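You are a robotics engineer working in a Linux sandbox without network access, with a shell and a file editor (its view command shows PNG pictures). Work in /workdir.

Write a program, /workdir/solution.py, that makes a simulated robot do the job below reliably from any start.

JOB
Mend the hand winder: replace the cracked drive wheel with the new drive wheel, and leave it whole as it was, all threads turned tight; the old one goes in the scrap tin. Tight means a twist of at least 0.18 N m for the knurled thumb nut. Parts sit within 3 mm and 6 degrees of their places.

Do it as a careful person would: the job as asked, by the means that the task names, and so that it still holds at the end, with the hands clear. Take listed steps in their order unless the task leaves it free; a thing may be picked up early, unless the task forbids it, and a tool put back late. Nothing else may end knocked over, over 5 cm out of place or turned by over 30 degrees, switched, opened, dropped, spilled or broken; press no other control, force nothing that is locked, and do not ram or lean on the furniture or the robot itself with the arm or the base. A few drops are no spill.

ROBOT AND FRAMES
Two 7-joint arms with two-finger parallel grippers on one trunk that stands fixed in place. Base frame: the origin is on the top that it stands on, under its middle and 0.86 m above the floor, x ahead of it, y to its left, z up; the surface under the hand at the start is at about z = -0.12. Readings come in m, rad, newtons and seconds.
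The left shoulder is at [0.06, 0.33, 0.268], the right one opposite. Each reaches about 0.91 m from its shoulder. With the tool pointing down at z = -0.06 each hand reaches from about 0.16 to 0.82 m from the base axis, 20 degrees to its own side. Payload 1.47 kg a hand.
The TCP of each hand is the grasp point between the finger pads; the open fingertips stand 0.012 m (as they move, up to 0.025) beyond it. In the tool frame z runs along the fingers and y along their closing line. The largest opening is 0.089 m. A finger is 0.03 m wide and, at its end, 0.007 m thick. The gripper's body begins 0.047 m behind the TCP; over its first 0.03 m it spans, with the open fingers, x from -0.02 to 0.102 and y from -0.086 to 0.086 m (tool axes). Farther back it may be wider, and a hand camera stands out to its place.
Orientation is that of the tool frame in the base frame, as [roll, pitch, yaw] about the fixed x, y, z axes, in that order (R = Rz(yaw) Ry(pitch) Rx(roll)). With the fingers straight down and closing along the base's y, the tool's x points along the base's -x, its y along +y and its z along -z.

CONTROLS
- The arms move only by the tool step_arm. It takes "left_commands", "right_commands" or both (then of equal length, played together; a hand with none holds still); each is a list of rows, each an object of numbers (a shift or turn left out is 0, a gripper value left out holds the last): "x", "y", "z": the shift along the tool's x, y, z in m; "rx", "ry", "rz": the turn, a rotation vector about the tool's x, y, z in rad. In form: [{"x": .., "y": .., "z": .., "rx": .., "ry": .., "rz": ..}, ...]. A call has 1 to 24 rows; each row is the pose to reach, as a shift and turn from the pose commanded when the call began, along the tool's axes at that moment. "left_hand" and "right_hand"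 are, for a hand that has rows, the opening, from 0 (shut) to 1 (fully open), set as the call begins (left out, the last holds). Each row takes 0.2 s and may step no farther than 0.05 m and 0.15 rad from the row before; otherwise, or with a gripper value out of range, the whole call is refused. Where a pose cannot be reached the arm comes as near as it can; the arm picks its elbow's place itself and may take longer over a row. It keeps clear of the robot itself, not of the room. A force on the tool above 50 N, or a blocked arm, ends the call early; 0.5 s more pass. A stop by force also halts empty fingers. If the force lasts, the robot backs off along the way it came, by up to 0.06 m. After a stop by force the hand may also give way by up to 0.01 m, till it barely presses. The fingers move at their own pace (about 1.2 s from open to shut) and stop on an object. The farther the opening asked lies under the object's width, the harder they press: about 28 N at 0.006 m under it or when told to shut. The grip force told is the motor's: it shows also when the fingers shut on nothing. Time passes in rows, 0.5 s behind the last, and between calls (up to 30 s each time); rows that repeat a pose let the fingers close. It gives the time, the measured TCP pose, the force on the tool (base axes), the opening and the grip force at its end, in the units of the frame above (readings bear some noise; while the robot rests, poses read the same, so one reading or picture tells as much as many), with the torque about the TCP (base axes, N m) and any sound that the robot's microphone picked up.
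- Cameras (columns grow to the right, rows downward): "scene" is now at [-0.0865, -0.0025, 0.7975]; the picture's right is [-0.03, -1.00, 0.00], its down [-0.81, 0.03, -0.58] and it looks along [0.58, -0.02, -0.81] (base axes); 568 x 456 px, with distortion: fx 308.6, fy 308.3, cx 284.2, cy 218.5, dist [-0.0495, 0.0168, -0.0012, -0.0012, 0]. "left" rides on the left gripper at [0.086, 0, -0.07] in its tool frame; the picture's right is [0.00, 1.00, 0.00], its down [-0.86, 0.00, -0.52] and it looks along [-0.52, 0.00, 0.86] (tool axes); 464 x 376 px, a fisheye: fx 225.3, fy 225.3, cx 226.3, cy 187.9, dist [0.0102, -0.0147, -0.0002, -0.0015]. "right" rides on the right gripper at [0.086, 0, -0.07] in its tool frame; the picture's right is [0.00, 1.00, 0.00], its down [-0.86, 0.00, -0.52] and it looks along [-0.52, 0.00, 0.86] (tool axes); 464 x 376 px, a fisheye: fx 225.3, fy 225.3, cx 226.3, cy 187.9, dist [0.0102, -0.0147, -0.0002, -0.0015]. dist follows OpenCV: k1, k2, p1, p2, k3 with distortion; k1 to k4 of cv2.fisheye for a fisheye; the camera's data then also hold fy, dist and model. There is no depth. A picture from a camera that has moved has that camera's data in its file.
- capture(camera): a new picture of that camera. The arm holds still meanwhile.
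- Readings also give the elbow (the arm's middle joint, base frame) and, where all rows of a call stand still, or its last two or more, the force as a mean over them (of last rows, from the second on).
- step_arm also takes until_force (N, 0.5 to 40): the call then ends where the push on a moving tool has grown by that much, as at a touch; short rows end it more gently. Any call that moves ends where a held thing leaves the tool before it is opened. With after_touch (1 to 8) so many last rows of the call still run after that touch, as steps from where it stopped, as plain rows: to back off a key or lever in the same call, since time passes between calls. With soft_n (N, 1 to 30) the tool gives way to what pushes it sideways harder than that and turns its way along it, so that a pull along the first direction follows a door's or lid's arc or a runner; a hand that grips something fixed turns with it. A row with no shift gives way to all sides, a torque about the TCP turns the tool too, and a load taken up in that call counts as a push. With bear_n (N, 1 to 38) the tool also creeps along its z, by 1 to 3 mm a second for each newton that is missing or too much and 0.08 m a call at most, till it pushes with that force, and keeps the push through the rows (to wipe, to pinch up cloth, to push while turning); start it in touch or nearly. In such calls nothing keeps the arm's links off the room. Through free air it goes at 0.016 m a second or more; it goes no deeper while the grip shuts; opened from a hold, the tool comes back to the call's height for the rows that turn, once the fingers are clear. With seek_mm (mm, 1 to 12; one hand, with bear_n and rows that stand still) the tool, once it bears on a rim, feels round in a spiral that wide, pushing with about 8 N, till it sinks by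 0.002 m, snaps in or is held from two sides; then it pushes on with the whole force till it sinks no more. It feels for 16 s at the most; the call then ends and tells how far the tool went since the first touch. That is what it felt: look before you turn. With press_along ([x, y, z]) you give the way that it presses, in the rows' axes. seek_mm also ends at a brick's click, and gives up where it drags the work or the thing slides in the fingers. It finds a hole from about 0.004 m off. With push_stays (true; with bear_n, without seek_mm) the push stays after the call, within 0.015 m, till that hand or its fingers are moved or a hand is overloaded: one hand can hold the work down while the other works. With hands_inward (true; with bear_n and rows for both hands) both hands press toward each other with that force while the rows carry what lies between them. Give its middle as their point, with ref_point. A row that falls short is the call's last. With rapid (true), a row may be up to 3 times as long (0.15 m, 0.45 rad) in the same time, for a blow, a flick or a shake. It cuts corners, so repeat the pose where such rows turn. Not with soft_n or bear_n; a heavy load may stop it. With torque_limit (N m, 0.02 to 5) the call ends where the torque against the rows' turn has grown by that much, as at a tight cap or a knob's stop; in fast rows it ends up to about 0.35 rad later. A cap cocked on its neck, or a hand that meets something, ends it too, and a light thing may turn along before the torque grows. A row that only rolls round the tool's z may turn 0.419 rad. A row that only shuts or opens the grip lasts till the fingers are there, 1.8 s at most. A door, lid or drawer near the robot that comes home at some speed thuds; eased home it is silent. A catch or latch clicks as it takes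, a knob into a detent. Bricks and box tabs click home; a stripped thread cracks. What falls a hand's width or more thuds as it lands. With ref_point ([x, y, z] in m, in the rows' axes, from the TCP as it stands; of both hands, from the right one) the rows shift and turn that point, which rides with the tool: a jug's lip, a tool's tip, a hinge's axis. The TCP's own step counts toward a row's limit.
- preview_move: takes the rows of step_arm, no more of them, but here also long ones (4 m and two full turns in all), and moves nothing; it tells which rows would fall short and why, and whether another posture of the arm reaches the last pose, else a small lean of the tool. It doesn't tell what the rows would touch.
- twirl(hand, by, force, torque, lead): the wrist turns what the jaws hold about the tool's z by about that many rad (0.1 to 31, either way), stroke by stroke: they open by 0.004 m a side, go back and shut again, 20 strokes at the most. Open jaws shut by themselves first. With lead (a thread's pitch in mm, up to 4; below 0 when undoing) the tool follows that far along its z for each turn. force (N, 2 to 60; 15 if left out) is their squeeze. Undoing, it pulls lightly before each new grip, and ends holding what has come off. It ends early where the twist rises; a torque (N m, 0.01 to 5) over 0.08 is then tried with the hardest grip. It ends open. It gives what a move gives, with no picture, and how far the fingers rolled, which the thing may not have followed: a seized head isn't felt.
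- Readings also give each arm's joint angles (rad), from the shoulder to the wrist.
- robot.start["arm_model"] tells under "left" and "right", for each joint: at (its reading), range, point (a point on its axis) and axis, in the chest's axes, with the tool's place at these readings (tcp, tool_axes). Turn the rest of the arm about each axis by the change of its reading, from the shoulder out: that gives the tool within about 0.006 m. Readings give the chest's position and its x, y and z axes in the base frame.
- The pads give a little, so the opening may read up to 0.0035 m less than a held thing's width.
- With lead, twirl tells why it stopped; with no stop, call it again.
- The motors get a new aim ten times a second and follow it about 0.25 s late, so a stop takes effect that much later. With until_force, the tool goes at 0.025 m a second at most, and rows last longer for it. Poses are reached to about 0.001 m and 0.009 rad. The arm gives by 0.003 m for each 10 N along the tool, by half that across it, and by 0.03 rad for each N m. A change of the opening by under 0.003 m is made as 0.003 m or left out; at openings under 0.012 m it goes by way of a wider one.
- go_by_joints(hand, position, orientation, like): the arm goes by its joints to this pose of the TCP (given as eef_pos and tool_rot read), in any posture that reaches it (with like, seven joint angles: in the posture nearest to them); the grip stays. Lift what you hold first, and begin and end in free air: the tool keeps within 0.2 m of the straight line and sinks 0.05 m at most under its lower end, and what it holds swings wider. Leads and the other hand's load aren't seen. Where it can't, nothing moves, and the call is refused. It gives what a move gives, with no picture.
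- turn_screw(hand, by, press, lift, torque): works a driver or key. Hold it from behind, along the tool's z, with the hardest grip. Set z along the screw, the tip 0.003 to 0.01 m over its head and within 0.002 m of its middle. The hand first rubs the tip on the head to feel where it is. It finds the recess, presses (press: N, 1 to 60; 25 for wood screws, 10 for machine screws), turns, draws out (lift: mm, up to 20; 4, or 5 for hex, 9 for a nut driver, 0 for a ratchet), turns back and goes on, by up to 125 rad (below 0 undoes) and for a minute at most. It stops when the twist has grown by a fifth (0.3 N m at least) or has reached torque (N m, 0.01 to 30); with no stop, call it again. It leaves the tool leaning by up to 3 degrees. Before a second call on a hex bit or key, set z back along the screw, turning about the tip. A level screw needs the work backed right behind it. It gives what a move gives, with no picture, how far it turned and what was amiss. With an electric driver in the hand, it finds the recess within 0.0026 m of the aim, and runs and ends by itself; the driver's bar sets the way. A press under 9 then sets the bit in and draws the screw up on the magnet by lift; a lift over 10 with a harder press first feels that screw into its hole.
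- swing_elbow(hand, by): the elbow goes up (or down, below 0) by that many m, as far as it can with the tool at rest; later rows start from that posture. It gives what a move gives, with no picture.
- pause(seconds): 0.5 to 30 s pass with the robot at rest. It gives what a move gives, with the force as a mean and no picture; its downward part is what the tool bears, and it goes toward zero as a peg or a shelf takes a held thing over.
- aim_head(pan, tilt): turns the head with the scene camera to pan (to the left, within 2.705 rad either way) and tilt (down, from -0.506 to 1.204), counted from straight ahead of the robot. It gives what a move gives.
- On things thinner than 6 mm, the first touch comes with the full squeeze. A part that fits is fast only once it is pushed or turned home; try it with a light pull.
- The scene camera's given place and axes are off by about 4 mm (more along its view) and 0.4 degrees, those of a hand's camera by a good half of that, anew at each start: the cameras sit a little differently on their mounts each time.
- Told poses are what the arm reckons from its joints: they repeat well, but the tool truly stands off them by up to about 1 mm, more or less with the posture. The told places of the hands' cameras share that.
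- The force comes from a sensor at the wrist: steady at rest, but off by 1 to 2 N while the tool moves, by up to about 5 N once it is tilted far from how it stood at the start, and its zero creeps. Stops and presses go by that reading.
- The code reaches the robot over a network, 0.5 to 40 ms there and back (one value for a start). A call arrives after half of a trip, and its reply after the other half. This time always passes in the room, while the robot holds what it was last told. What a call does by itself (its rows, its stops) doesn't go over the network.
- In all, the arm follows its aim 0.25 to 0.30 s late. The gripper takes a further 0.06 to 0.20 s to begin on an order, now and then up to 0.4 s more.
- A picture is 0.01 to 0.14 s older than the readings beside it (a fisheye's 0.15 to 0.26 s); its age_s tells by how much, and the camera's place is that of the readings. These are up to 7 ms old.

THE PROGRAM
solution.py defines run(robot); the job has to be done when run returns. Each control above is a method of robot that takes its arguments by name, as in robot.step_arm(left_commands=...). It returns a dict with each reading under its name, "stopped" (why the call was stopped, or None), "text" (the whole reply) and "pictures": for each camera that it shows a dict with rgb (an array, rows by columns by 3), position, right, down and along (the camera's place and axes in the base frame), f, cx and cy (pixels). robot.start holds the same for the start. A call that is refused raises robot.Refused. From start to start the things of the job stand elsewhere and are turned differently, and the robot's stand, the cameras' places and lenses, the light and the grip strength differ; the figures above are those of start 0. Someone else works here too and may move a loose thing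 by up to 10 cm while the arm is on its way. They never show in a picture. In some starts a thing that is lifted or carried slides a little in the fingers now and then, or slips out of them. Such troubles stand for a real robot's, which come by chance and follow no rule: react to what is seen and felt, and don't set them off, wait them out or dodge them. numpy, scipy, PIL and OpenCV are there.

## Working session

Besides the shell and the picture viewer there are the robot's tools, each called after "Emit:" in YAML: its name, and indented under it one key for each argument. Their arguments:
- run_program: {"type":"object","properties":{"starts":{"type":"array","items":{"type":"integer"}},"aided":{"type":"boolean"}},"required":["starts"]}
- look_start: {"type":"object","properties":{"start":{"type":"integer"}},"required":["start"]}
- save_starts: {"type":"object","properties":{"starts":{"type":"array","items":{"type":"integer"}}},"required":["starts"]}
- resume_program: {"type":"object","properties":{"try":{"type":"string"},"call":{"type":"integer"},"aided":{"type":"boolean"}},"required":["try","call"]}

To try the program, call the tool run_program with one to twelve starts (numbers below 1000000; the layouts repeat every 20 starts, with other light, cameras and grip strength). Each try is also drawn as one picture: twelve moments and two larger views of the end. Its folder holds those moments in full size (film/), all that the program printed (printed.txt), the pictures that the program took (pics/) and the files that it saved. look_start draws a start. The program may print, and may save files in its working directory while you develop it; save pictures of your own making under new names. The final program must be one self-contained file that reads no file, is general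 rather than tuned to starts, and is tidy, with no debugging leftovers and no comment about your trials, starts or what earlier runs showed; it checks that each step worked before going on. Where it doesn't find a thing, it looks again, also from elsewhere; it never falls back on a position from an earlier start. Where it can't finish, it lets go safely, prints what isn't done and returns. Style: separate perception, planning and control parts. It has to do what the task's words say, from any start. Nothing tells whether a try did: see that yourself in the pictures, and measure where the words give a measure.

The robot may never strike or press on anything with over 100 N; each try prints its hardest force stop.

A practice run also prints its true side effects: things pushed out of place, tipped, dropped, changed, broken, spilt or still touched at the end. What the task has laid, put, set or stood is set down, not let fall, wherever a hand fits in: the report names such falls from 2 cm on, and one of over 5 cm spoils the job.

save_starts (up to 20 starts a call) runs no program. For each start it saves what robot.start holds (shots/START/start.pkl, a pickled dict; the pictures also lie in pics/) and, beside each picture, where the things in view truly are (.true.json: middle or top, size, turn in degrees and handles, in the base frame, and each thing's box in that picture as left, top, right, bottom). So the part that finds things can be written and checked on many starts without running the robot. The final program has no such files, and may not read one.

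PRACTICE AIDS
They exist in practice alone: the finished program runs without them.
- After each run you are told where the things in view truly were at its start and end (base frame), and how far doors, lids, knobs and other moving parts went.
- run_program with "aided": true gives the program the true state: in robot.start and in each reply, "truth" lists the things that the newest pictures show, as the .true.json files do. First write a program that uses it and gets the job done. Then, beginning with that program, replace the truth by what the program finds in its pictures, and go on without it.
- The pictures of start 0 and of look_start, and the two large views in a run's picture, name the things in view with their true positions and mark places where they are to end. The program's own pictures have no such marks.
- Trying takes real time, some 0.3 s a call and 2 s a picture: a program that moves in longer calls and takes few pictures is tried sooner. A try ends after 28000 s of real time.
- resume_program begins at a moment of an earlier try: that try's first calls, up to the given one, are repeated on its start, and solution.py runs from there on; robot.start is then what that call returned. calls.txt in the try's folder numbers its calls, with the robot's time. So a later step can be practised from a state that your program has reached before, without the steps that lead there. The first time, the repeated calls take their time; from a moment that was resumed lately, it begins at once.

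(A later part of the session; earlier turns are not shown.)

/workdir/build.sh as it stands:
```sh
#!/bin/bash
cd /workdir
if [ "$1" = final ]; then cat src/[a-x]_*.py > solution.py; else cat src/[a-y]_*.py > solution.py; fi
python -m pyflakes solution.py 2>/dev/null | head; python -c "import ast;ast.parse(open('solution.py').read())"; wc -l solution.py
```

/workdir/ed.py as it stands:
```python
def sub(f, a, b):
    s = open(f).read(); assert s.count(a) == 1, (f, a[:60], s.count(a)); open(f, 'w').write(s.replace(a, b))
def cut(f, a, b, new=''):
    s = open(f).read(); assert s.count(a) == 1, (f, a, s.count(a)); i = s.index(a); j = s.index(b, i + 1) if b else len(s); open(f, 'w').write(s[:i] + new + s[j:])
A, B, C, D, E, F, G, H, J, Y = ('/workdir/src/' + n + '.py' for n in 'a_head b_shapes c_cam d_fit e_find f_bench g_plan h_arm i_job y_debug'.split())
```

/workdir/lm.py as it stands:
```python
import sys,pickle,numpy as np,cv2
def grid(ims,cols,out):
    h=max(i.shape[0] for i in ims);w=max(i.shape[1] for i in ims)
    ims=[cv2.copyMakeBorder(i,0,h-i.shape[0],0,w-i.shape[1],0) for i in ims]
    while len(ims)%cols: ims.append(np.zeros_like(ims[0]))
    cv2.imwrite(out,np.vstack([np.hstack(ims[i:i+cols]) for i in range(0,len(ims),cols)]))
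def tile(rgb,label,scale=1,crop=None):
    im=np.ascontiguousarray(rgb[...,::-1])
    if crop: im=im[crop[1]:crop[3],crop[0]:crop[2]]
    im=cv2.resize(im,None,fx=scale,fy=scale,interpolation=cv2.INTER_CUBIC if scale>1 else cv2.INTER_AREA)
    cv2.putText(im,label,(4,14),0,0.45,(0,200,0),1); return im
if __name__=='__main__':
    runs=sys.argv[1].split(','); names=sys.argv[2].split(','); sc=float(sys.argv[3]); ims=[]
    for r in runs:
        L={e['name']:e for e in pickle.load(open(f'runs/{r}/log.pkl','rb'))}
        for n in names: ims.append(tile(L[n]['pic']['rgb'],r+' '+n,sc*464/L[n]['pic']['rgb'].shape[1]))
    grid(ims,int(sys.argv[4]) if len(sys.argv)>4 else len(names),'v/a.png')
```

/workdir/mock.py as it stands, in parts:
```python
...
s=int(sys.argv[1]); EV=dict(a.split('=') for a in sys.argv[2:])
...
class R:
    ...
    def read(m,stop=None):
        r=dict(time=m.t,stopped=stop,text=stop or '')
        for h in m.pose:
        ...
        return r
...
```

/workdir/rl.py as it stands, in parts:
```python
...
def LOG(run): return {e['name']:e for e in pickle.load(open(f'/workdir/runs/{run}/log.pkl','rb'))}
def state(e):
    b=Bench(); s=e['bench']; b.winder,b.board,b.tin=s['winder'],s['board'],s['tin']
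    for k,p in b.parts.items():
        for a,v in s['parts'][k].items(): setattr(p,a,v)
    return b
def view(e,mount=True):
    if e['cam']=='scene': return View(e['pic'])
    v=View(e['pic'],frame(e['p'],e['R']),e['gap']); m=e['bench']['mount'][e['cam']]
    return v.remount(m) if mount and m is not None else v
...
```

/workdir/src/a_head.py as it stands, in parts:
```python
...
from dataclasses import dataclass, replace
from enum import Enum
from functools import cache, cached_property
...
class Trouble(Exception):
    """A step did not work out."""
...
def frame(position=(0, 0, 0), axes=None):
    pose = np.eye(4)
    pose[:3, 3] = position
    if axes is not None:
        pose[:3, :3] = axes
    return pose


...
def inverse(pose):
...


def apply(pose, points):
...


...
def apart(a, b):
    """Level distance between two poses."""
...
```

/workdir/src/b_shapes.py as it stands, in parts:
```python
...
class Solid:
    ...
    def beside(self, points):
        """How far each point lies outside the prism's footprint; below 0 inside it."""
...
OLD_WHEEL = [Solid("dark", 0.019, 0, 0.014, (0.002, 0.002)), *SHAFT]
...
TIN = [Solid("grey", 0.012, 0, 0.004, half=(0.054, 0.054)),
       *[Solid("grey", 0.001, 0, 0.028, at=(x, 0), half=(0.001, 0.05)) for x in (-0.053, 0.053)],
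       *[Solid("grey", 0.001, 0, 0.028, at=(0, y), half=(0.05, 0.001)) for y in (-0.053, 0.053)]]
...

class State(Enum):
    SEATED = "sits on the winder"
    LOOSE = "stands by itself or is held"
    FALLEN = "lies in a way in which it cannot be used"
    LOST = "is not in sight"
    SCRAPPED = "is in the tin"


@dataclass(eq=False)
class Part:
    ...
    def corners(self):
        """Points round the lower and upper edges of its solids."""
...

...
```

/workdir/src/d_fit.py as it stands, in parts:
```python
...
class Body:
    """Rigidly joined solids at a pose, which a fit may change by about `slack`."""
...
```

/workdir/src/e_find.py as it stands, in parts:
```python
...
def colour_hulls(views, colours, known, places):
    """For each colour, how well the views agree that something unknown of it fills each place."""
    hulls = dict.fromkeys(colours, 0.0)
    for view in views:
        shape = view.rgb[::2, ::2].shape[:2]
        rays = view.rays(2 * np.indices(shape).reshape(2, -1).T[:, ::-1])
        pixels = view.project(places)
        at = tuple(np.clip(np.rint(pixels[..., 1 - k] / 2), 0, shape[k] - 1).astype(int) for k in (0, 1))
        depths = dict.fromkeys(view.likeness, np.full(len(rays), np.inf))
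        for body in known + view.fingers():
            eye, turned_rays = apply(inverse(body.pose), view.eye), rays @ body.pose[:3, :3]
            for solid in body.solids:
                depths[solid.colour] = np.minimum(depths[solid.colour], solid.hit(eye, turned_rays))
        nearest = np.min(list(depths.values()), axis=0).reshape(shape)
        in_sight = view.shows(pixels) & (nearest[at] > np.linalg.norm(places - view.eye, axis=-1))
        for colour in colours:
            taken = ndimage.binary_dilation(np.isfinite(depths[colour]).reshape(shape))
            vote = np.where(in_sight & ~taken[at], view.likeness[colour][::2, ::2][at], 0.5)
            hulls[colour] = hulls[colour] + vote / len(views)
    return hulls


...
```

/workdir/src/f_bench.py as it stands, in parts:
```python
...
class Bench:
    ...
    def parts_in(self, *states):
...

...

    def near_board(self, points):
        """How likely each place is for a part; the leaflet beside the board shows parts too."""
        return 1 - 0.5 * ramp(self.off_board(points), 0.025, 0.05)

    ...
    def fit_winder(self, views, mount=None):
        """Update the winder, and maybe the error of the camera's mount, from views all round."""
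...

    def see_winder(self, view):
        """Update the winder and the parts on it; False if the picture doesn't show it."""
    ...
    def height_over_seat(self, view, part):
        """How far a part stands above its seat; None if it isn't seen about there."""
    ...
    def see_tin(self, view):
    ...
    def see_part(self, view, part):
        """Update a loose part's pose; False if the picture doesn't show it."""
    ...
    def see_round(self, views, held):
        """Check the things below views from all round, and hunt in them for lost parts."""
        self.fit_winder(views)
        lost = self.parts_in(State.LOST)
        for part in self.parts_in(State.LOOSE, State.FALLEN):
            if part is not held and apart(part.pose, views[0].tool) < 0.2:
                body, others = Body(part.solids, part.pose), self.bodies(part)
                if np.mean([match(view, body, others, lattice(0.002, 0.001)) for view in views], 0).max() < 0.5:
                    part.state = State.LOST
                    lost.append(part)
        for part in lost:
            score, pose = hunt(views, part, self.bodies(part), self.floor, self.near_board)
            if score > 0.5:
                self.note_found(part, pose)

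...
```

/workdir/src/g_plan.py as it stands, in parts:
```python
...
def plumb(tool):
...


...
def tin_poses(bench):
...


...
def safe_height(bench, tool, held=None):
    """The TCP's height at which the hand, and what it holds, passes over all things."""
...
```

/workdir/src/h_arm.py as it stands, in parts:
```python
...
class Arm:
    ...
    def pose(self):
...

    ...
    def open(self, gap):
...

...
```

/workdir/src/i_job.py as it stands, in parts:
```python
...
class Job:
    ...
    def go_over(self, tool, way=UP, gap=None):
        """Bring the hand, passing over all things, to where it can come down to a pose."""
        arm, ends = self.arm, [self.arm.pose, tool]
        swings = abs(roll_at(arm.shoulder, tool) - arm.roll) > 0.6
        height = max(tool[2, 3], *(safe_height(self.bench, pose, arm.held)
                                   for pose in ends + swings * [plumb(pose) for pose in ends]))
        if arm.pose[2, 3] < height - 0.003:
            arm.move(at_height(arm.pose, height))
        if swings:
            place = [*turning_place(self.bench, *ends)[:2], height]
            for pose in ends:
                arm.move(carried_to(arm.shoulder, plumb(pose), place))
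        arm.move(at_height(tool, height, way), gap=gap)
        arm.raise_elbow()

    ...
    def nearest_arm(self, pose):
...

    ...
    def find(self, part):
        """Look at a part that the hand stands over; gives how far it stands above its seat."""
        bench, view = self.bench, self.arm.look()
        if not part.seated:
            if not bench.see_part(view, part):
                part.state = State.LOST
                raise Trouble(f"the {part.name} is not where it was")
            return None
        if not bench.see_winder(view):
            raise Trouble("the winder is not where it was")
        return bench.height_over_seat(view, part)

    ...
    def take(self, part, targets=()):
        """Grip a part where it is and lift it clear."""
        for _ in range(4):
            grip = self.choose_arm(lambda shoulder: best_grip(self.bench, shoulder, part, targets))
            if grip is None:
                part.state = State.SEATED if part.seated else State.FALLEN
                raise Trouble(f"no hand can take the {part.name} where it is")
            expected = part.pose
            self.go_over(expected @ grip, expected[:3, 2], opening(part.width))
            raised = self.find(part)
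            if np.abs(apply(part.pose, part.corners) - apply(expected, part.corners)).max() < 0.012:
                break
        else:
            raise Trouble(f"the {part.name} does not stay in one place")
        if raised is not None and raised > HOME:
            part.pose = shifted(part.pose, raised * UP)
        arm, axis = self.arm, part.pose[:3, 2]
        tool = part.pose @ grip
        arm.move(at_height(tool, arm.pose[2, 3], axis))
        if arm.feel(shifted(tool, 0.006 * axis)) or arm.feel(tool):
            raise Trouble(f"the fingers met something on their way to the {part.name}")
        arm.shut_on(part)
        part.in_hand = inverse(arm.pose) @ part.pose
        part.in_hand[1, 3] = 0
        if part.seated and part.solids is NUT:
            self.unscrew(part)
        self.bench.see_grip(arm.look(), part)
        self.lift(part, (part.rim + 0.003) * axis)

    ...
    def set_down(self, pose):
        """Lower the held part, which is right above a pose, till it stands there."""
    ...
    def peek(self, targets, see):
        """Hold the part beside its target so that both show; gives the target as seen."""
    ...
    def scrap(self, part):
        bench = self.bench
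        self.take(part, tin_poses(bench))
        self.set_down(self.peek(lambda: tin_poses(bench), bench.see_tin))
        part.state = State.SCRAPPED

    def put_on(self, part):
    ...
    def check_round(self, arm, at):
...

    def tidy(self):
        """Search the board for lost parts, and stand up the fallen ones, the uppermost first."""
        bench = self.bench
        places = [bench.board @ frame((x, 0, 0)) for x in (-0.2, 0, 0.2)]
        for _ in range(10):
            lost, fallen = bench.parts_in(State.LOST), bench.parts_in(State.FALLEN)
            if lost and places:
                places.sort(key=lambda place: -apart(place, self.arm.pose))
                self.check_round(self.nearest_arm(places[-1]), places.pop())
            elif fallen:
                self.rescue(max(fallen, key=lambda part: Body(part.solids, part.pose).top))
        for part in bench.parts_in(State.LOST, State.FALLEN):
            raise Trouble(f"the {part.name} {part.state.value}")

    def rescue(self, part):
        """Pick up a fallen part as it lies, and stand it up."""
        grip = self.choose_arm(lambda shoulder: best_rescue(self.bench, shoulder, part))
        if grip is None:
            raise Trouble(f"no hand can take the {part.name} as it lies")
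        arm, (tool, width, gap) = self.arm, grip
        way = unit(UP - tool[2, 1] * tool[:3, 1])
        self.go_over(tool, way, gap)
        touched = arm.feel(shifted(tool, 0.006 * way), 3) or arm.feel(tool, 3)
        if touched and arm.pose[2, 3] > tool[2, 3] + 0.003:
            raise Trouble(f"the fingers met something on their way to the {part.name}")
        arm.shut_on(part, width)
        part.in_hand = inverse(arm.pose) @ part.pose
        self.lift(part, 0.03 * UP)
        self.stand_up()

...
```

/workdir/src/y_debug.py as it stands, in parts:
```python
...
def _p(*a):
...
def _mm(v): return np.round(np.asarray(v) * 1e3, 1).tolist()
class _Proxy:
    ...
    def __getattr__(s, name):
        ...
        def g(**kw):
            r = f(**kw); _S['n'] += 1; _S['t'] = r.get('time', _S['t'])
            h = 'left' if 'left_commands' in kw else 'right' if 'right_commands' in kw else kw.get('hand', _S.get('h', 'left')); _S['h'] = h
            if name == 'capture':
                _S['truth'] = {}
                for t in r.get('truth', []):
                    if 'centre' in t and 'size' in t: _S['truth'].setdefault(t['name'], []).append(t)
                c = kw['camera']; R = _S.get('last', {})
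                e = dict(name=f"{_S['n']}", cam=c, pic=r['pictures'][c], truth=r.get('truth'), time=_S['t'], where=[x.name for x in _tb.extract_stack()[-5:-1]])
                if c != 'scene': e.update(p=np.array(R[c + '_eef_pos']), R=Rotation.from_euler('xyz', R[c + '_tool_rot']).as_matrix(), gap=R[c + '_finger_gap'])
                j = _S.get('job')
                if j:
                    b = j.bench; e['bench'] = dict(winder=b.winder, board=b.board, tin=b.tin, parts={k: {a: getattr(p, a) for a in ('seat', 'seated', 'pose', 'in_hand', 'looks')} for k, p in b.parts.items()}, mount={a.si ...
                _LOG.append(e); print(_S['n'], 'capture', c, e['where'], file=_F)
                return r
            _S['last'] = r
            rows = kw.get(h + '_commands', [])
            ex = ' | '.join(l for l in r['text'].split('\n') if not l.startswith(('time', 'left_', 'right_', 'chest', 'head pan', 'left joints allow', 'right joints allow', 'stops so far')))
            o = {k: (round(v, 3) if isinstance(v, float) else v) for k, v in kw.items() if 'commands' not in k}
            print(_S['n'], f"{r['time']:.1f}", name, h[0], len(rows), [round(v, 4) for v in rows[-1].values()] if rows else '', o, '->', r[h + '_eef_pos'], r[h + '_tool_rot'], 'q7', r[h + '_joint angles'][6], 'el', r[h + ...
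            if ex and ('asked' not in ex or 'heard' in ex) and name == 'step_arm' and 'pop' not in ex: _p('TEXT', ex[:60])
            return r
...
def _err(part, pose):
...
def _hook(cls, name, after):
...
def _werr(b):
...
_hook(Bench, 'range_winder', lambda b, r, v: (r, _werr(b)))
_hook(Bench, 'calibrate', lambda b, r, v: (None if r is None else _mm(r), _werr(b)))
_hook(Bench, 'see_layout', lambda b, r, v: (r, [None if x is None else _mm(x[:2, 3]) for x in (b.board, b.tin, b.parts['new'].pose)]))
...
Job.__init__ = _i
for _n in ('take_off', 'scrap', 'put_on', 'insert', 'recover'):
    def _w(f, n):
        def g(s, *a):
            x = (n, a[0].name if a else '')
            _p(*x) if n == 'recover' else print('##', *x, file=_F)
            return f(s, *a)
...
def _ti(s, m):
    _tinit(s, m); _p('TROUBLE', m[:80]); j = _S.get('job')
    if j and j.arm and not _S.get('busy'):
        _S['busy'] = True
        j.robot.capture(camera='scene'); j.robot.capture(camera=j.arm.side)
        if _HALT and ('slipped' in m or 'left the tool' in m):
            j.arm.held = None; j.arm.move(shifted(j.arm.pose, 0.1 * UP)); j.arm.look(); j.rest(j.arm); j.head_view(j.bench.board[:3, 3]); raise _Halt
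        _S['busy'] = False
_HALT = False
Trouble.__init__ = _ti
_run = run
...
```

```bash
cd /workdir && cat > /tmp/e3.py <<'EOF'
from ed import *
sub(J, '''                part.state = State.SEATED if part.seated else State.FALLEN
''', '''                if not part.seated:
                    part.state = State.FALLEN
''')
cut(J, "        for _ in range(10):\n            lost, fallen", "    def rescue(", '''        for _ in range(10):
            amiss = bench.parts_in(State.LOST) or bench.parts_in(State.FALLEN)
            if not amiss:
                return
            part = max(amiss, key=lambda part: 0 if part.pose is None else Body(part.solids, part.pose).top)
            if part.state is State.FALLEN:
                self.rescue(part)
            elif places:
                places.sort(key=lambda place: -apart(place, self.arm.pose))
                place = places.pop()
                self.check_round(self.nearest_arm(place), place)
            else:
                break
        raise Trouble(f"the {part.name} {part.state.value}")

''')
cut(J, "    def tidy(self)", "    def rescue(", '''    def tidy(self):
        """Stand up all fallen parts, the uppermost first."""
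        for _ in range(8):
            self.search_board()
            fallen = self.bench.parts_in(State.FALLEN)
            if not fallen:
                return
            self.rescue(max(fallen, key=lambda part: Body(part.solids, part.pose).top))
        raise Trouble("the fallen parts cannot be stood up")

    def search_board(self):
        """Look round over the board, the nearest stretch first, till no part is lost."""
        places = [self.bench.board @ frame((x, 0, 0)) for x in (-0.2, 0, 0.2)]
        places.sort(key=lambda place: apart(place, self.arm.pose))
        while lost := self.bench.parts_in(State.LOST):
            if not places:
                raise Trouble(f"the {lost[0].name} is not in sight")
            place = places.pop(0)
            self.check_round(self.nearest_arm(place), place)

''')
cut(B, "class State(Enum)", "@dataclass(eq=False)", '''class State(Enum):
    SEATED = auto()      # on its place on the winder
    LOOSE = auto()       # standing by itself, or held
    FALLEN = auto()      # lying so that it has to be stood up before it can be used
    LOST = auto()
    SCRAPPED = auto()


''')
sub(A, "from enum import Enum", "from enum import Enum, auto")
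sub(J, '''        if grip is None:
            raise Trouble(f"no hand can take the {part.name} as it lies")
''', '''        if grip is None and part.solids is OLD_WHEEL and self.bench.in_tin(part):
            part.state = State.SCRAPPED
            return
        if grip is None:
            raise Trouble(f"no hand can take the {part.name} as it lies")
''')
sub(J, '''        self.take(part, tin_poses(bench))
        self.set_down(self.peek(lambda: tin_poses(bench), bench.see_tin))
        part.state = State.SCRAPPED
''', '''        if part.state is not State.SCRAPPED:
            self.take(part, tin_poses(bench))
            self.set_down(self.peek(lambda: tin_poses(bench), bench.see_tin))
            part.state = State.SCRAPPED
''')
sub(F, '''    def near_board(self''', '''    def in_tin(self, part):
        return TIN[0].beside(apply(inverse(self.tin) @ part.pose, part.corners)).max() < 0.002

    def near_board(self''')
sub(F, '''        self.fit_winder(views)
        lost =''', '''        if not self.fit_winder(views):
            any(self.see_winder(view) for view in views)
        if apart(self.tin, views[0].tool) < 0.25:
            any(self.see_tin(view) for view in views)
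        lost =''')
sub(Y, "('seat', 'seated', 'pose', 'in_hand', 'looks')} for k, p", "('seat', 'pose', 'in_hand', 'looks')} | {'state': p.state.name} for k, p")
sub(Y, "_hook(Bench, 'calibrate', lambda b, r, v: (None if r is None else _mm(r), _werr(b)))", """_hook(Bench, 'fit_winder', lambda b, r, v, m=None: (r, None if m is None else _mm(m), _werr(b)))
_hook(Bench, 'note_found', lambda b, r, p, pose: _p('FOUND', p.name, p.state.name, _mm(apply(inverse(b.winder), pose[:3, 3])), _err(p, pose)))
_hunt = hunt
def hunt(views, part, *a):
    r = _hunt(views, part, *a)
    print('## hunt', part.name, round(float(r[0]), 2), _mm(r[1][:3, 3]), _err(part, r[1]), file=_F, flush=True)
    return r""")
sub(Y, "('take_off', 'scrap', 'put_on', 'insert', 'recover')", "('take_off', 'scrap', 'put_on', 'insert', 'recover', 'rescue', 'put_aside')")
sub(Y, "_p(*x) if n == 'recover' else", "_p(*x) if n in ('recover', 'rescue') else")
cut(Y, "        if _HALT and", "        _S['busy'] = False")
sub(Y, "_HALT = False\n", "")
sub(Y, "                _S['truth'] = {}\n                for t in r.get('truth', []):\n                    if 'centre' in t and 'size' in t: _S['truth'].setdefault(t['name'], []).append(t)\n", "                new = {}\n                for t in r.get('truth', []):\n                    if 'centre' in t and 'size' in t: new.setdefault(t['name'], []).append(t)\n                _S['truth'].update(new)\n")
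sub('/workdir/rl.py', "        for a,v in s['parts'][k].items(): setattr(p,a,v)\n", """        for a,v in s['parts'][k].items():
            if a=='seated': p.state=State.SEATED if v else State.LOST if s['parts'][k]['pose'] is None else State.LOOSE
            elif a=='state': p.state=State[v]
            else: setattr(p,a,v)
""")
EOF
PYTHONPATH=. python /tmp/e3.py; ./build.sh; cat t11.py mock.py t19.py r19.sh; nproc
```

```text
1893 solution.py
exec(open('dev.py').read())
import time
SH={'left':np.array([0.06,0.33,0.268]),'right':np.array([0.06,-0.33,0.268])}
ims=[]
for s in (map(int,sys.argv[1:]) if len(sys.argv)>1 else range(20)):
    st,T=shot(s); t=time.time()
    B=Bench(); W,B.board,B.tin,_=pickle.load(open(f'v/lay{s}.pkl','rb')); B.move_winder(W); P=B.parts
    c=T['drive wheel']['centre']; P['new'].pose=upright([*c[:2],B.level])
    if T['drive wheel']['tilt']>5: P['new'].pose=frame([c[0]+0.01,c[1],B.level-0.002],turn([0,-0.42,0]))
    out=[]; cur=None; hands=[]
    def choose(part,targets=()):
        global cur
        o={h:best_grip(B,SH[h],part,targets) for h in SH}
        h=min(o,key=lambda h:o[h][0]+(h!=cur)*1.0); cur=h
        return h,*o[h]
    def desc(h,tool): return f"{h[0]} r{roll_at(SH[h],tool):.1f} l{np.arccos(np.clip(-tool[2,2],-1,1)):.1f}"
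    spot=None
    for k in ('core','crank','nut_a','nut_b','plate'):
        p=P[k]; h,cost,g=choose(p); d=desc(h,p.pose@g)
        res=[]
        if k!='plate':
            pl=P['plate']; res=[Body(PLATE,free_spot(B,SH[h],pl,min(grips(pl),key=lambda g:strain(SH[h],pl.pose@g))))]
        p.seated=False; p.pose=free_spot(B,SH[h],p,g,res); hands.append(apply(p.pose@g,hand_underside(p.width+0.02)))
        out.append(f"{k} {d} c{cost:.1f}")
    p=P['old']; h,cost,g=choose(p,tin_poses(B)); q=best_pose(B,SH[h],p,g,tin_poses(B))[1]; out.append(f"old {desc(h,p.pose@g)}>{desc(h,q@g)} c{cost:.1f}"); p.seated=False; p.pose=q
    sc=900; im=np.full((420,660,3),255,np.uint8)
    def px(P): l=apply(inverse(B.board),P); sg=np.sign(B.board[1,0]); return np.c_[330-sg*l[:,0]*sc,210+sg*l[:,1]*sc].astype(int)
    for b in B.bodies()+[Body(BOARD,B.board)]:
        for so in b.solids:
            o=so.outline()[0]
            for q in px(apply(b.pose,np.c_[o,np.zeros(len(o))])): cv2.circle(im,tuple(map(int,q)),1,(0,0,0) if b.solids is not NEW_WHEEL else (0,0,255),-1)
    for k in ('new','plate','nut_a','nut_b','crank','core'):
        p=P[k]; h,cost,g=choose(p,seat_poses(B,p)); q=best_pose(B,SH[h],p,g,seat_poses(B,p))[1]
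        for u in px(apply(p.pose@g,hand_underside(p.width+0.02))): cv2.circle(im,tuple(map(int,u)),0,(0,160,0) if k=='new' else (255,160,160),-1)
        out.append(f"{k} {desc(h,p.pose@g)}>{desc(h,q@g)} c{cost:.1f}"); p.seated=True; p.pose=q
    print(s,round(time.time()-t,1),' | '.join(out),flush=True)
    cv2.putText(im,str(s),(5,20),0,0.7,(0,0,0),1); ims.append(cv2.resize(im,None,fx=0.7,fy=0.7,interpolation=cv2.INTER_AREA))
grid(ims,4,'v/a.png')
"""crude offline stand-in for the robot: flow check only"""
import sys,os,pickle,numpy as np,cv2,importlib.util,json,glob
from scipy.spatial.transform import Rotation as Ro
s=int(sys.argv[1]); EV=dict(a.split('=') for a in sys.argv[2:])
os.makedirs(f'/tmp/mock{s}',exist_ok=True); os.chdir(f'/tmp/mock{s}')
spec=importlib.util.spec_from_file_location('sol','/workdir/solution.py'); S=importlib.util.module_from_spec(spec); sys.modules['sol']=S; spec.loader.exec_module(S)
from sol import frame,apply,inverse,upright,turn,wrap,shifted,UP,yaw_of
st=pickle.load(open(f'/workdir/shots/{s}/start.pkl','rb')); T={}
for f in glob.glob(f'/workdir/shots/{s}/**/*.true.json',recursive=True): T.update({t['name']:t for t in json.load(open(f))['things'] if 'centre' in t})
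COL=dict(blue=(40,70,100),grey=(190,190,185),dark=(50,50,52),red=(170,40,35),brass=(200,160,50),brown=(140,80,45))
class R:
    class Refused(Exception): pass
    def __init__(m):
        m.start=st; m.t=0; z=T['winder base']['foot_top_z'][0]; m.z=z
        m.W=upright([*T['winder base']['centre'][:2],z],np.pi/2*np.sign(z)); m.P=S.winder_parts()
        for p in m.P.values(): p.pose=m.W@p.seat; p.turns=0
        m.P['new'].pose=upright([*T['drive wheel']['centre'][:2],z]); m.tin=upright([*T['scrap tin']['centre'][:2],z],np.radians(T['scrap tin']['yaw']))
        m.board=upright([*T['mending board']['centre'][:2],z],np.pi/2); m.pose={};m.gap={};m.roll={};m.held={}; m.tz=0; m.head=st['pictures']['scene']
        for h in('left','right'):
            m.pose[h]=frame(st[h+'_eef_pos'],Ro.from_euler('xyz',st[h+'_tool_rot']).as_matrix()); m.gap[h]=0.0888; m.roll[h]=S.roll_at(m.sh(h),m.pose[h]); m.held[h]=None
    def sh(m,h): return np.array([0.06,0.33 if h=='left' else -0.33,0.268])
    def read(m,stop=None):
        r=dict(time=m.t,stopped=stop,text=stop or '')
        for h in m.pose:
            r.update({h+'_eef_pos':m.pose[h][:3,3].round(4).tolist(),h+'_tool_rot':Ro.from_matrix(m.pose[h][:3,:3]).as_euler('xyz').round(3).tolist(),h+'_finger_gap':m.gap[h],h+'_joint angles':[0]*6+[round(m.roll[h]*(1 if h=='left' else -1),3)],h+'_elbow':(m.sh(h)+[0,0,0.3]).tolist(),h+'_contact_force':[0,0,0],h+'_mean force':[0,0,0],h+'_grip_force':0,h+'_wrist_torque':[0,0,round(m.tz+np.random.randn()*0.03,2)]})
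        return r
    def floor(m,p,pose):
        l=apply(inverse(m.W),pose[:3,3])
        for q in [p]:
            d=np.linalg.norm(l[:2]-q.seat[:2,3])
            if d<0.02: return m.z+q.seat[2,3]+(p.rim if d>0.0025 else (max(min(p.turns,6),0)*1e-3 if p.solids is S.NUT else 0))
        return m.z+0.004*(S.apart(pose,m.tin)<0.05)
    def step_arm(m,until_force=None,torque_limit=None,**k):
        h='left' if 'left_commands' in k else 'right'; rows=k[h+'_commands']; assert 1<=len(rows)<=24; p0=m.pose[h]; prev=np.eye(4); pv=np.zeros(6); m.t+=0.5
        if h+'_hand' in k:
            g=k[h+'_hand']*0.0888; m.t+=0.5
            if m.held[h] and g>m.held[h][0].width:
                p=m.held[h][0]; m.held[h]=None; m.tz=0; fall=p.pose[2,3]-m.floor(p,p.pose)
                if fall>0.002: print('MOCK fall',p.name,fall)
                p.pose=shifted(p.pose,-fall*UP)
            for p in m.P.values():
                l=apply(inverse(p0),apply(p.pose,[0,0,p.tips+0.01]))
                if not m.held[h] and g<p.width and np.abs(l-[0,0,0.014]).max()<0.009: ih=inverse(p0)@p.pose; ih[1,3]=0; m.held[h]=(p,ih)
            m.gap[h]=m.held[h][0].width if m.held[h] else g
        for row in rows:
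            v=np.array([row.get(a,0) for a in('x','y','z','rx','ry','rz')]); M=frame(v[:3],turn(v[3:])); d=inverse(prev)@M; pure=not v[3:5].any()
            if np.linalg.norm(d[:3,3])>0.05 or np.linalg.norm(S.rotvec(d[:3,:3]))>(0.419 if pure else 0.15): raise m.Refused('row too long')
            prev=M; new=p0@M; old=m.pose[h]; m.t+=max(0.2,np.linalg.norm(d[:3,3])/0.025*bool(until_force)); stop=None
            out=S.wrist_from(m.sh(h),new)
            if np.hypot(np.linalg.norm(out[:2])-0.076,out[2])>0.649: print('MOCK unreachable',new[:3,3])
            if m.held[h]:
                p,ih=m.held[h]; q=new@ih; f=m.floor(p,q); nut=p.solids is S.NUT and f>m.z+0.04 and p.pose[2,3]<m.z+0.0555
                if nut:
                    p.turns=min(p.turns+wrap(yaw_of(new)-yaw_of(old))/2/np.pi,6.2); m.tz=min(max(-p.turns*6.28*0.4,0),0.35)
                    if torque_limit and m.tz>torque_limit: stop='the torque grew by the amount asked'
                    if until_force and p.turns<6.1 and q[2,3]>p.pose[2,3]+0.0005: new=old; stop='as was asked'
                if q[2,3]<f-1e-4 and until_force: new=shifted(new,(f-q[2,3])*UP); stop='as was asked'
                elif q[2,3]<f-0.004: print('MOCK crash',p.name)
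                p.pose=new@ih
                if EV.get('drop')==p.name.split()[-1] and p.pose[2,3]>m.z+0.06 and f<m.z+0.01:
                    del EV['drop']; m.held[h]=None; m.gap[h]=0; p.pose=upright([*p.pose[:2,3],m.z],yaw_of(p.pose)+0.4); stop='the held thing left'
            elif until_force and m.gap[h]<0.005 and S.apart(new,m.P['core'].pose)<0.015 and new[2,3]<m.z+0.1363: new=shifted(new,(m.z+0.1363-new[2,3])*UP); stop='as was asked'
            if until_force==30: new=old; stop='as was asked; heard: snap'
            m.roll[h]+=wrap(S.roll_at(m.sh(h),new)-S.roll_at(m.sh(h),old)); m.pose[h]=new
            if abs(m.roll[h])>3.05: print('MOCK roll limit')
            if 'move' in EV and not m.held[h] and (p:=m.P.get(EV['move'])) and p.pose[2,3]<m.z+0.005 and S.apart(new,p.pose)<0.003 and new[2,3]<m.z+float(EV.get('at',0.2)):
                del EV['move']; p.pose=S.turned(shifted(p.pose,apply(upright((0,0,0),yaw_of(m.W)),eval(EV.get('by','[-0.05,0.0,0]')))),[0.5])[0]
            if stop: return m.read(stop)
        return m.read()
    def twirl(m,hand,**k):
        m.held[hand]=None; m.gap[hand]=0.038; m.tz=0; return m.read('the twist at the wrist rose to the torque asked for')
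    def pause(m,seconds): m.t+=seconds; return m.read()
    def swing_elbow(m,hand,by): return m.read()
    def aim_head(m,pan,tilt):
        A=turn([0,0,pan])@turn([0,tilt,0]); m.head=dict(m.head,along=A[:,0],right=-A[:,1],down=-A[:,2]); return m.read()
    def capture(m,camera):
        if camera=='scene': pic=dict(m.head)
        else:
            t=m.pose[camera]; pic=dict(st['pictures'][camera],position=apply(t,[0.086,0,-0.07]),right=t[:3,1],down=t[:3,:3]@S.unit(np.array([-.86,0,-.52])),along=t[:3,:3]@S.unit(np.array([-.52,0,.86])))
        v=S.View(pic); H,W=v.rgb.shape[:2]; px=np.stack(np.meshgrid(np.arange(W),np.arange(H)),-1).reshape(-1,2); rays=v.rays(px)
        pts=v.on_level(px,m.z); off=np.max(np.abs(apply(inverse(m.board),pts)[:,:2])-S.BOARD_HALF,axis=1)
        im=np.where((off<-0.0075)[:,None],[150,150,146],np.where((off<0)[:,None],[190,60,55],[170,130,90])).astype(float); dep=np.full(len(px),np.inf)
        B=[(S.BASE,m.W),([S.replace(S.TIN[0],bottom=0,top=0.028) ] if 0 else S.TIN,m.tin)]+[(p.solids,p.pose) for p in m.P.values()]+([(S.finger_solids(m.gap[camera]),t)] if camera!='scene' else [])
        for sol,pose in B:
            near=np.nonzero(rays@S.unit(pose[:3,3]-v.eye)>np.cos(min(np.arcsin(min(0.13/np.linalg.norm(pose[:3,3]-v.eye),1))+0.02,2)))[0]
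            e=apply(inverse(pose),v.eye); r=rays[near]@pose[:3,:3]
            for k,so in enumerate(sol):
                d=so.hit(e,r); on=d<dep[near]; zz=e[2]+r[on,2]*d[on]; dep[near[on]]=d[on]
                im[near[on]]=np.array(COL[so.colour])*np.where(np.abs(zz-so.top)<1e-5,1+0.15*(so.half is not None)+0.15*(sol is S.TIN),0.75)[:,None]
        pic['rgb']=np.clip(cv2.GaussianBlur(im.reshape(H,W,3),(0,0),0.7),0,255).astype(np.uint8)
        return dict(pictures={camera:pic},stopped=None,text='')
r=R(); S.run(r)
print('t',r.t,[(k,(apply(inverse(r.W),p.pose[:3,3])*1e3).round(1).tolist(),round(p.turns,2)) for k,p in r.P.items()])
import sys,re
__name__='x'
exec(open('dv.py').read())
H={'core':0.031,'crank':0.019,'plate':0.004,'old':0.026,'new':0.026,'nut_a':0.008,'nut_b':0.008}
keys=sys.argv[2].split(',') if len(sys.argv)>2 else list(H)
ims=[]
for s in map(int,sys.argv[1].split(',')):
    D=drops(f'018_start{s}'); found={}
    try: found=pickle.load(open(f'/tmp/found{s}.pkl','rb'))
    except Exception: pass
    for k,es in D.items():
        if k not in keys: continue
        b=state(es[0]); part=b.parts[k]; views=[view(e) for e in es]
        for q in D:
            if q==k: break
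            if q in found: b.parts[q].pose=found[q]
        at=es[0]['drop'][1]; t0=time.time()
        r=hunt(views,part,b.bodies(part),np.array([*es[0]['p'][:2],b.level]),lambda p:b.level-0.008*(b.off_board(p)>0),lambda p:1-0.4*ramp(b.off_board(p),0.015,0.04))
        sc,pose=r[0]; found[k]=pose
        ts=[t for e in es for t in truth(e,N[k])]
        c=apply(pose,[0,0,H[k]]); t=min(ts,key=lambda t:np.linalg.norm(c-t['centre']))
        alt=[x for x in r if np.linalg.norm(apply(x[1],[0,0,H[k]])-c)>0.004 or x[1][:3,2]@pose[:3,2]<0.97]
        print(s,k,f'{sc:.2f} alt {alt[0][0] if alt else 0:.2f} err',mm(c-t['centre']),f"tilt {np.degrees(lean_of(pose)):.0f}/{t['tilt']} cpu {time.time()-t0:.0f}",flush=True)
        pickle.dump(found,open(f'/tmp/found{s}.pkl','wb'))
export OMP_NUM_THREADS=1 OPENBLAS_NUM_THREADS=1; python t19.py 1,2,4,5 $1 > /tmp/o1 2>&1 & python t19.py 6,8,12,18 $1 > /tmp/o2 2>&1; wait; cat /tmp/o1 /tmp/o2 | sort -k2,2 -s
2
```

```bash
cd /workdir && cat dev.py | head -30; cat > t21.py <<'EOF'
# replay perception on logged pictures
import sys
exec(open('rl.py').read())
for run in sys.argv[1:]:
    L=LOG(run); out=[]
    for n,e in L.items():
        w=e['where']
        if e['cam']=='scene' or 'bench' not in e or e['bench']['board'] is None or e['bench']['mount'][e['cam']] is None: continue
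        b=state(e); v=view(e)
        if 'find' in w:
            part=min([p for p in b.parts.values() if p.pose is not None and (p is not b.parts['old'] or True)],key=lambda p:apart(p.pose,v.tool)-0.01*p.pose[2,3]-0.002*(p.pose[2,3]+p.corners[:,2].max()))
            if part.seated:
                ok=b.see_winder(v); h=b.height_over_seat(v,part); out.append(f"{part.name.split()[-1]}:{ok and (h if h is None else round(h*1e3,1))}")
            else:
                old=part.pose; ok=b.see_part(v,part); out.append(f"({part.name.split()[-1]} {ok} {apart(old,part.pose)*1e3:.0f})")
        elif 'peek' in w and 'scrap' in w:
            old=b.tin; ok=b.see_tin(v); out.append(f"[tin {ok} {apart(old,b.tin)*1e3:.0f}]")
        elif 'peek' in w:
            old=b.winder; ok=b.see_winder(v); out.append(f"[w {ok} {apart(old,b.winder)*1e3:.1f}]")
    print(run,' '.join(out),flush=True)
EOF
export OMP_NUM_THREADS=1 OPENBLAS_NUM_THREADS=1; ls runs | tr '\n' ' '; python t21.py 017_start{0,2,7} > /tmp/o1 2>&1 & python t21.py 017_start{9,10,11} > /tmp/o2 2>&1; wait; cat /tmp/o1 /tmp/o2
```

```text
import pickle,glob,os,sys
for f in sorted(glob.glob('/workdir/src/[a-x]_*.py')): exec(compile(open(f).read(),f,'exec'))
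from lm import grid,tile
np.set_printoptions(precision=3,suppress=True,linewidth=170)
def load(run): return {e['name']:e for e in pickle.load(open(f'/workdir/runs/{run}/log.pkl','rb'))}
def view_of(e): return View(e['pic'],frame(e['p'],e['R']),e['gap']) if e['cam']!='scene' else View(e['pic'])
def view_pkl(fn):
    r=pickle.load(open(fn,'rb')); cam=list(r['pictures'])[0]
    return View(r['pictures'][cam],frame(r[cam+'_eef_pos'],Rotation.from_euler('xyz',r[cam+'_tool_rot']).as_matrix()),r[cam+'_finger_gap'])
def dots(im,px,crop,sc,col=(255,0,255),r=12):
    for u in px:
        q=(u-crop[:2]+0.5)*sc-0.5
        if np.all(np.abs(q)<5000): cv2.circle(im,(int(q[0]*16),int(q[1]*16)),r,col,-1,cv2.LINE_AA,4)
def draw(view,bodies,sc=3,crop=(90,10,370,290),label='',gain=1):
    im=tile(np.clip(view.rgb*gain,0,255).astype(np.uint8),label,sc,crop); crop=crop or (0,0)
    for b in bodies:
        P,N,_=outline_seen(view,b,[o for o in bodies if o is not b])
        dots(im,view.project(apply(b.pose,P)),crop,sc)
    return im
from dataclasses import replace
def _mounted(solids,u,z): return [replace(s,bottom=s.bottom+z,top=s.top+z,at=(s.at[0]+u,s.at[1])) for s in solids]
_WS=[BASE,_mounted(OLD_WHEEL,-AXLE,0.018),_mounted(PLATE,0,0.04),_mounted(NUT,POST,0.048),_mounted(NUT,-POST,0.048),_mounted(CRANK,AXLE,0.05),_mounted(CORE,-AXLE,0.05)]
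def WS(k): return sum(_WS[:k],[])
RUNS=[('012_start0',upright([0.568,-0.1,-0.112],-np.pi/2)),('012_start3',upright([0.568,-0.1,-0.112],-np.pi/2)),('012_start6',upright([0.332,0.1,0.008],np.pi/2)),('012_start13',upright([0.332,0.1,0.008],np.pi/2))]
def calib(L,tag,W,names=('hi','0','r0','r1','r2','r3')):
    vs=[view_of(L[f'cal{tag}_{n}']) for n in names]
    b=Body(WS(7 if tag=='A' else 5),W,(0.003,0.003,0.0,0.002,0.002,0.01)); m=np.zeros(6)
    fit(vs,[b],(6,5,4,3,2,2),m); return m,b,vs
import json
def shot(s):
002_start2 003_start2 004_start2 005_start2 006_start2 007_start2 008_start2 009_start2 010_start2 011_start2 012_start0 012_start13 012_start3 012_start6 013_start0 013_start13 013_start14 013_start6 014_start0 014_start13 014_start14 014_start6 015_start0 015_start6 016_start2 017_start0 017_start1 017_start10 017_start11 017_start19 017_start2 017_start3 017_start4 017_start5 017_start7 017_start8 017_start9 018_start1 018_start12 018_start18 018_start2 018_start4 018_start5 018_start6 018_start8 019_start4 019_start5 017_start0 core:0.3 (core True 1) crank:-0.5 (crank True 1) crank:0.2 (crank True 1) core:-0.9 (core True 1) plate:0.5
017_start2 core:-0.1 (core True 0) crank:-0.7 crank:0.0 (crank True 1) crank:0.2 (crank True 0) core:0.4 (core True 1) plate:-0.0 (plate True 1) wheel:-0.4 [tin True 5] (wheel True 1) [w True 0.6] (plate True 0) [w True 0.5] (crank True 1) [w True 0.5] (core True 2) [w True 3.0] (crank True 1) [w True 1.8] (core True 2) [w True 0.4]
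017_start7 core:0.1 (core True 0) crank:0.0 (crank True 1) crank:0.0 (crank True 1) core:0.4 (core True 1) plate:0.2 (plate True 0) wheel:-0.1 [tin True 3] (wheel True 5) [w True 0.3] (plate True 0) [w True 0.2] (crank True 0) [w True 0.3] (core True 0) [w True 0.6] (crank True 0) [w True 0.5] (core True 0) [w True 0.1]
017_start9 core:0.1 (core True 0) crank:-0.6 (crank True 0) crank:-0.1 (crank True 1) core:-0.7 (core True 1) plate:0.6 (plate True 1) wheel:0.7
017_start10 core:-0.1 (core True 1) crank:-0.1 (crank True 1) crank:0.2 (crank True 1) core:-0.5 (core True 0) plate:0.5 (plate True 0) wheel:-0.5 [tin True 3] (wheel True 2) [w True 0.1] (plate True 0) [w True 0.3] (crank True 0) [w True 1.4] (core True 0) [w True 0.8] (crank True 0) [w True 1.4] (core True 0) [w True 0.3]
017_start11 core:0.5 (core True 1) crank:-0.7 (crank True 0) crank:0.1 (crank True 0) core:0.5 (core True 1) plate:0.0 (plate True 1) wheel:-0.5 [tin True 7] (wheel True 5) [w True 0.4] (plate True 0) [w True 1.2] (crank True 0) [w True 1.0] (core True 0) [w True 0.8] (crank True 0) [w True 0.3] (core True 0) [w True 0.2]
```

```bash
cd /workdir && sed -i "s/brown=(140,80,45))/brown=(140,80,45),cream=(215,210,195))/; s/stop='the held thing left'/stop='the held thing left the tool'/" mock.py && ./build.sh final && export OMP_NUM_THREADS=1 OPENBLAS_NUM_THREADS=1; (time python mock.py 19 drop=plate) > /tmp/o1 2>&1 & (time python mock.py 9 drop=core) > /tmp/o2 2>&1; wait; cat /tmp/o1 /tmp/o2
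```

```text
1800 solution.py
MOCK roll limit
MOCK roll limit
MOCK roll limit
Traceback (most recent call last):
  File "/workdir/mock.py", line 92, in <module>
    r=R(); S.run(r)
           ~~~~~^^^
  File "/workdir/solution.py", line 1791, in run
    action(part)
    ~~~~~~^^^^^^
  File "/workdir/solution.py", line 1448, in survey
    self.use(arm)
    ~~~~~~~~^^^^^
  File "/workdir/solution.py", line 1394, in use
    self.calibrate()
    ~~~~~~~~~~~~~~^^
  File "/workdir/solution.py", line 1489, in calibrate
    if not self.bench.fit_winder(self.look_round(self.bench.winder), mount):
                                 ~~~~~~~~~~~~~~~^^^^^^^^^^^^^^^^^^^
  File "/workdir/solution.py", line 1478, in look_round
    self.go_over(hand_down(place, np.arctan2(out[1], out[0])), gap=None if arm.held else FULL_GAP)
    ~~~~~~~~~~~~^^^^^^^^^^^^^^^^^^^^^^^^^^^^^^^^^^^^^^^^^^^^^^^^^^^^^^^^^^^^^^^^^^^^^^^^^^^^^^^^^^
  File "/workdir/solution.py", line 1401, in go_over
    for pose in ends + swings * [plumb(pose) for pose in ends]))
                       ~~~~~~~^~~~~~~~~~~~~~~~~~~~~~~~~~~~~~~~
TypeError: can't multiply sequence by non-int of type 'numpy.bool'

real	0m23.627s
user	0m22.974s
sys	0m0.232s
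Traceback (most recent call last):
  File "/workdir/mock.py", line 92, in <module>
    r=R(); S.run(r)
           ~~~~~^^^
  File "/workdir/solution.py", line 1791, in run
    action(part)
    ~~~~~~^^^^^^
  File "/workdir/solution.py", line 1448, in survey
    self.use(arm)
    ~~~~~~~~^^^^^
  File "/workdir/solution.py", line 1394, in use
    self.calibrate()
    ~~~~~~~~~~~~~~^^
  File "/workdir/solution.py", line 1489, in calibrate
    if not self.bench.fit_winder(self.look_round(self.bench.winder), mount):
                                 ~~~~~~~~~~~~~~~^^^^^^^^^^^^^^^^^^^
  File "/workdir/solution.py", line 1478, in look_round
    self.go_over(hand_down(place, np.arctan2(out[1], out[0])), gap=None if arm.held else FULL_GAP)
    ~~~~~~~~~~~~^^^^^^^^^^^^^^^^^^^^^^^^^^^^^^^^^^^^^^^^^^^^^^^^^^^^^^^^^^^^^^^^^^^^^^^^^^^^^^^^^^
  File "/workdir/solution.py", line 1401, in go_over
    for pose in ends + swings * [plumb(pose) for pose in ends]))
                       ~~~~~~~^~~~~~~~~~~~~~~~~~~~~~~~~~~~~~~~
TypeError: can't multiply sequence by non-int of type 'numpy.bool'

real	0m24.646s
user	0m23.935s
sys	0m0.232s
```

```bash
cd /workdir && python - <<'EOF'
from ed import *
sub(J, '''        height = max(tool[2, 3], *(safe_height(self.bench, pose, arm.held)
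                                   for pose in ends + swings * [plumb(pose) for pose in ends]))
''', '''        passed = ends + [plumb(pose) for pose in ends if swings]
        height = max(tool[2, 3], *(safe_height(self.bench, pose, arm.held) for pose in passed))
''')
sub(F, '''        if not self.fit_winder(views):
            any(self.see_winder(view) for view in views)
        if apart(self.tin, views[0].tool) < 0.25:
            any(self.see_tin(view) for view in views)
''', '''        for view in views:
            if self.fit_winder(views) or self.see_winder(view):
                break
        for view in views:
            if apart(self.tin, view.tool) > 0.25 or self.see_tin(view):
                break
''')
EOF
sed -i "s/print('MOCK roll limit')/print('MOCK roll limit',h,m.t,m.roll[h])/" mock.py; ./build.sh final && export OMP_NUM_THREADS=1 OPENBLAS_NUM_THREADS=1; (time python mock.py 19 drop=plate) > /tmp/o1 2>&1 & (time python mock.py 9 drop=core) > /tmp/o2 2>&1; wait; cat /tmp/o1 /tmp/o2
```

```text
1802 solution.py
MOCK roll limit right 7.900000000000004 3.0844262970522376
MOCK roll limit right 8.100000000000003 3.0844409849195102
MOCK roll limit right 8.300000000000002 3.084455672811467
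Trouble as I tried to take off the winding core: the winding core did not come to stand where it should
MOCK crash thumb nut by the core
MOCK crash thumb nut by the core
MOCK crash thumb nut by the core
MOCK crash thumb nut by the core
Trouble as I tried to take off the bridge plate: the bridge plate slipped out of the fingers
Trouble as I tried to take off the bridge plate: the bridge plate is not in sight
Trouble as I tried to take off the bridge plate: the bridge plate is not in sight
Trouble as I tried to take off the bridge plate: the bridge plate is not in sight
Trouble as I tried to take off the bridge plate: the bridge plate is not in sight
Not done: take off the bridge plate; put the cracked drive wheel in the scrap tin; put on the new drive wheel; put on the bridge plate; put on the thumb nut by the crank; put on the thumb nut by the core; put on the hand crank; put on the winding core
t 616.5000000000006 [('core', [199.1, -9.5, 0.0], 0), ('crank', [260.2, -89.1, 0.0], 0), ('nut_a', [159.0, -92.6, 0.0], np.float64(6.2)), ('nut_b', [260.6, 50.7, 0.0], np.float64(6.2)), ('plate', [24.6, 27.5, 0.0], 0), ('old', [-28.8, 0.0, 18.0], 0), ('new', [-262.0, 155.0, 0.0], 0)]

real	5m24.968s
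user	5m18.577s
sys	0m3.143s
Trouble as I tried to take off the winding core: the winding core slipped out of the fingers
Trouble as I tried to take off the winding core: no hand can take the winding core as it lies
Trouble as I tried to take off the winding core: no hand can take the winding core as it lies
Trouble as I tried to take off the winding core: no hand can take the winding core as it lies
MOCK unreachable [ 0.37294559 -0.10071484  0.60797848]
MOCK unreachable [ 0.37294555 -0.10081484  0.60797854]
MOCK unreachable [ 0.37294555 -0.10081484  0.60797854]
MOCK unreachable [ 0.37294555 -0.10081484  0.60797854]
MOCK unreachable [ 0.37294555 -0.10081484  0.60797854]
MOCK unreachable [ 0.37294555 -0.10081484  0.60797854]
MOCK unreachable [ 0.37294555 -0.10081484  0.60797854]
MOCK unreachable [ 0.37294555 -0.10081484  0.60797854]
MOCK unreachable [ 0.37294555 -0.10081484  0.60797854]
MOCK unreachable [ 0.37294555 -0.10081484  0.60797854]
MOCK unreachable [ 0.37294555 -0.10081484  0.60797854]
MOCK unreachable [ 0.37294555 -0.10081484  0.60797854]
MOCK unreachable [ 0.37294555 -0.10081484  0.60797854]
MOCK unreachable [ 0.37294555 -0.10081484  0.60797854]
MOCK unreachable [ 0.37294555 -0.10081484  0.60797854]
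MOCK unreachable [ 0.37294555 -0.10081484  0.60797854]
MOCK unreachable [ 0.37294555 -0.10081484  0.60797854]
MOCK unreachable [ 0.37294555 -0.10081484  0.60797854]
MOCK unreachable [ 0.37294555 -0.10081484  0.60797854]
MOCK unreachable [ 0.37294555 -0.10081484  0.60797854]
MOCK unreachable [ 0.37294555 -0.10081484  0.60797854]
MOCK unreachable [ 0.37294555 -0.10081484  0.60797854]
MOCK unreachable [ 0.37294555 -0.10081484  0.60797854]
MOCK unreachable [ 0.37294555 -0.10081484  0.60797854]
MOCK unreachable [ 0.37294555 -0.10081484  0.60797854]
MOCK unreachable [ 0.37294555 -0.10081484  0.60797854]
MOCK unreachable [ 0.37294555 -0.10081484  0.60797854]
MOCK unreachable [ 0.37294555 -0.10081484  0.60797854]
MOCK unreachable [ 0.37294555 -0.10081484  0.60797854]
MOCK unreachable [ 0.37294555 -0.10081484  0.60797854]
Trouble as I tried to take off the winding core: no hand can take the winding core as it lies
MOCK unreachable [ 0.37294555 -0.10081484  0.60797854]
MOCK unreachable [ 0.37294555 -0.10081484  0.60797854]
Not done: take off the winding core; take off the hand crank; take off the thumb nut by the crank; take off the thumb nut by the core; take off the bridge plate; put the cracked drive wheel in the scrap tin; put on the new drive wheel; put on the bridge plate; put on the thumb nut by the crank; put on the thumb nut by the core; put on the hand crank; put on the winding core
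t 171.29999999999944 [('core', [-58.6, 13.8, 0.0], 0), ('crank', [28.8, 0.0, 50.0], 0), ('nut_a', [90.0, 0.0, 48.0], 0), ('nut_b', [-90.0, 0.0, 48.0], 0), ('plate', [0.0, 0.0, 40.0], 0), ('old', [-28.8, 0.0, 18.0], 0), ('new', [-223.0, 182.0, 0.0], 0)]

real	2m31.818s
user	2m28.259s
sys	0m0.883s
```

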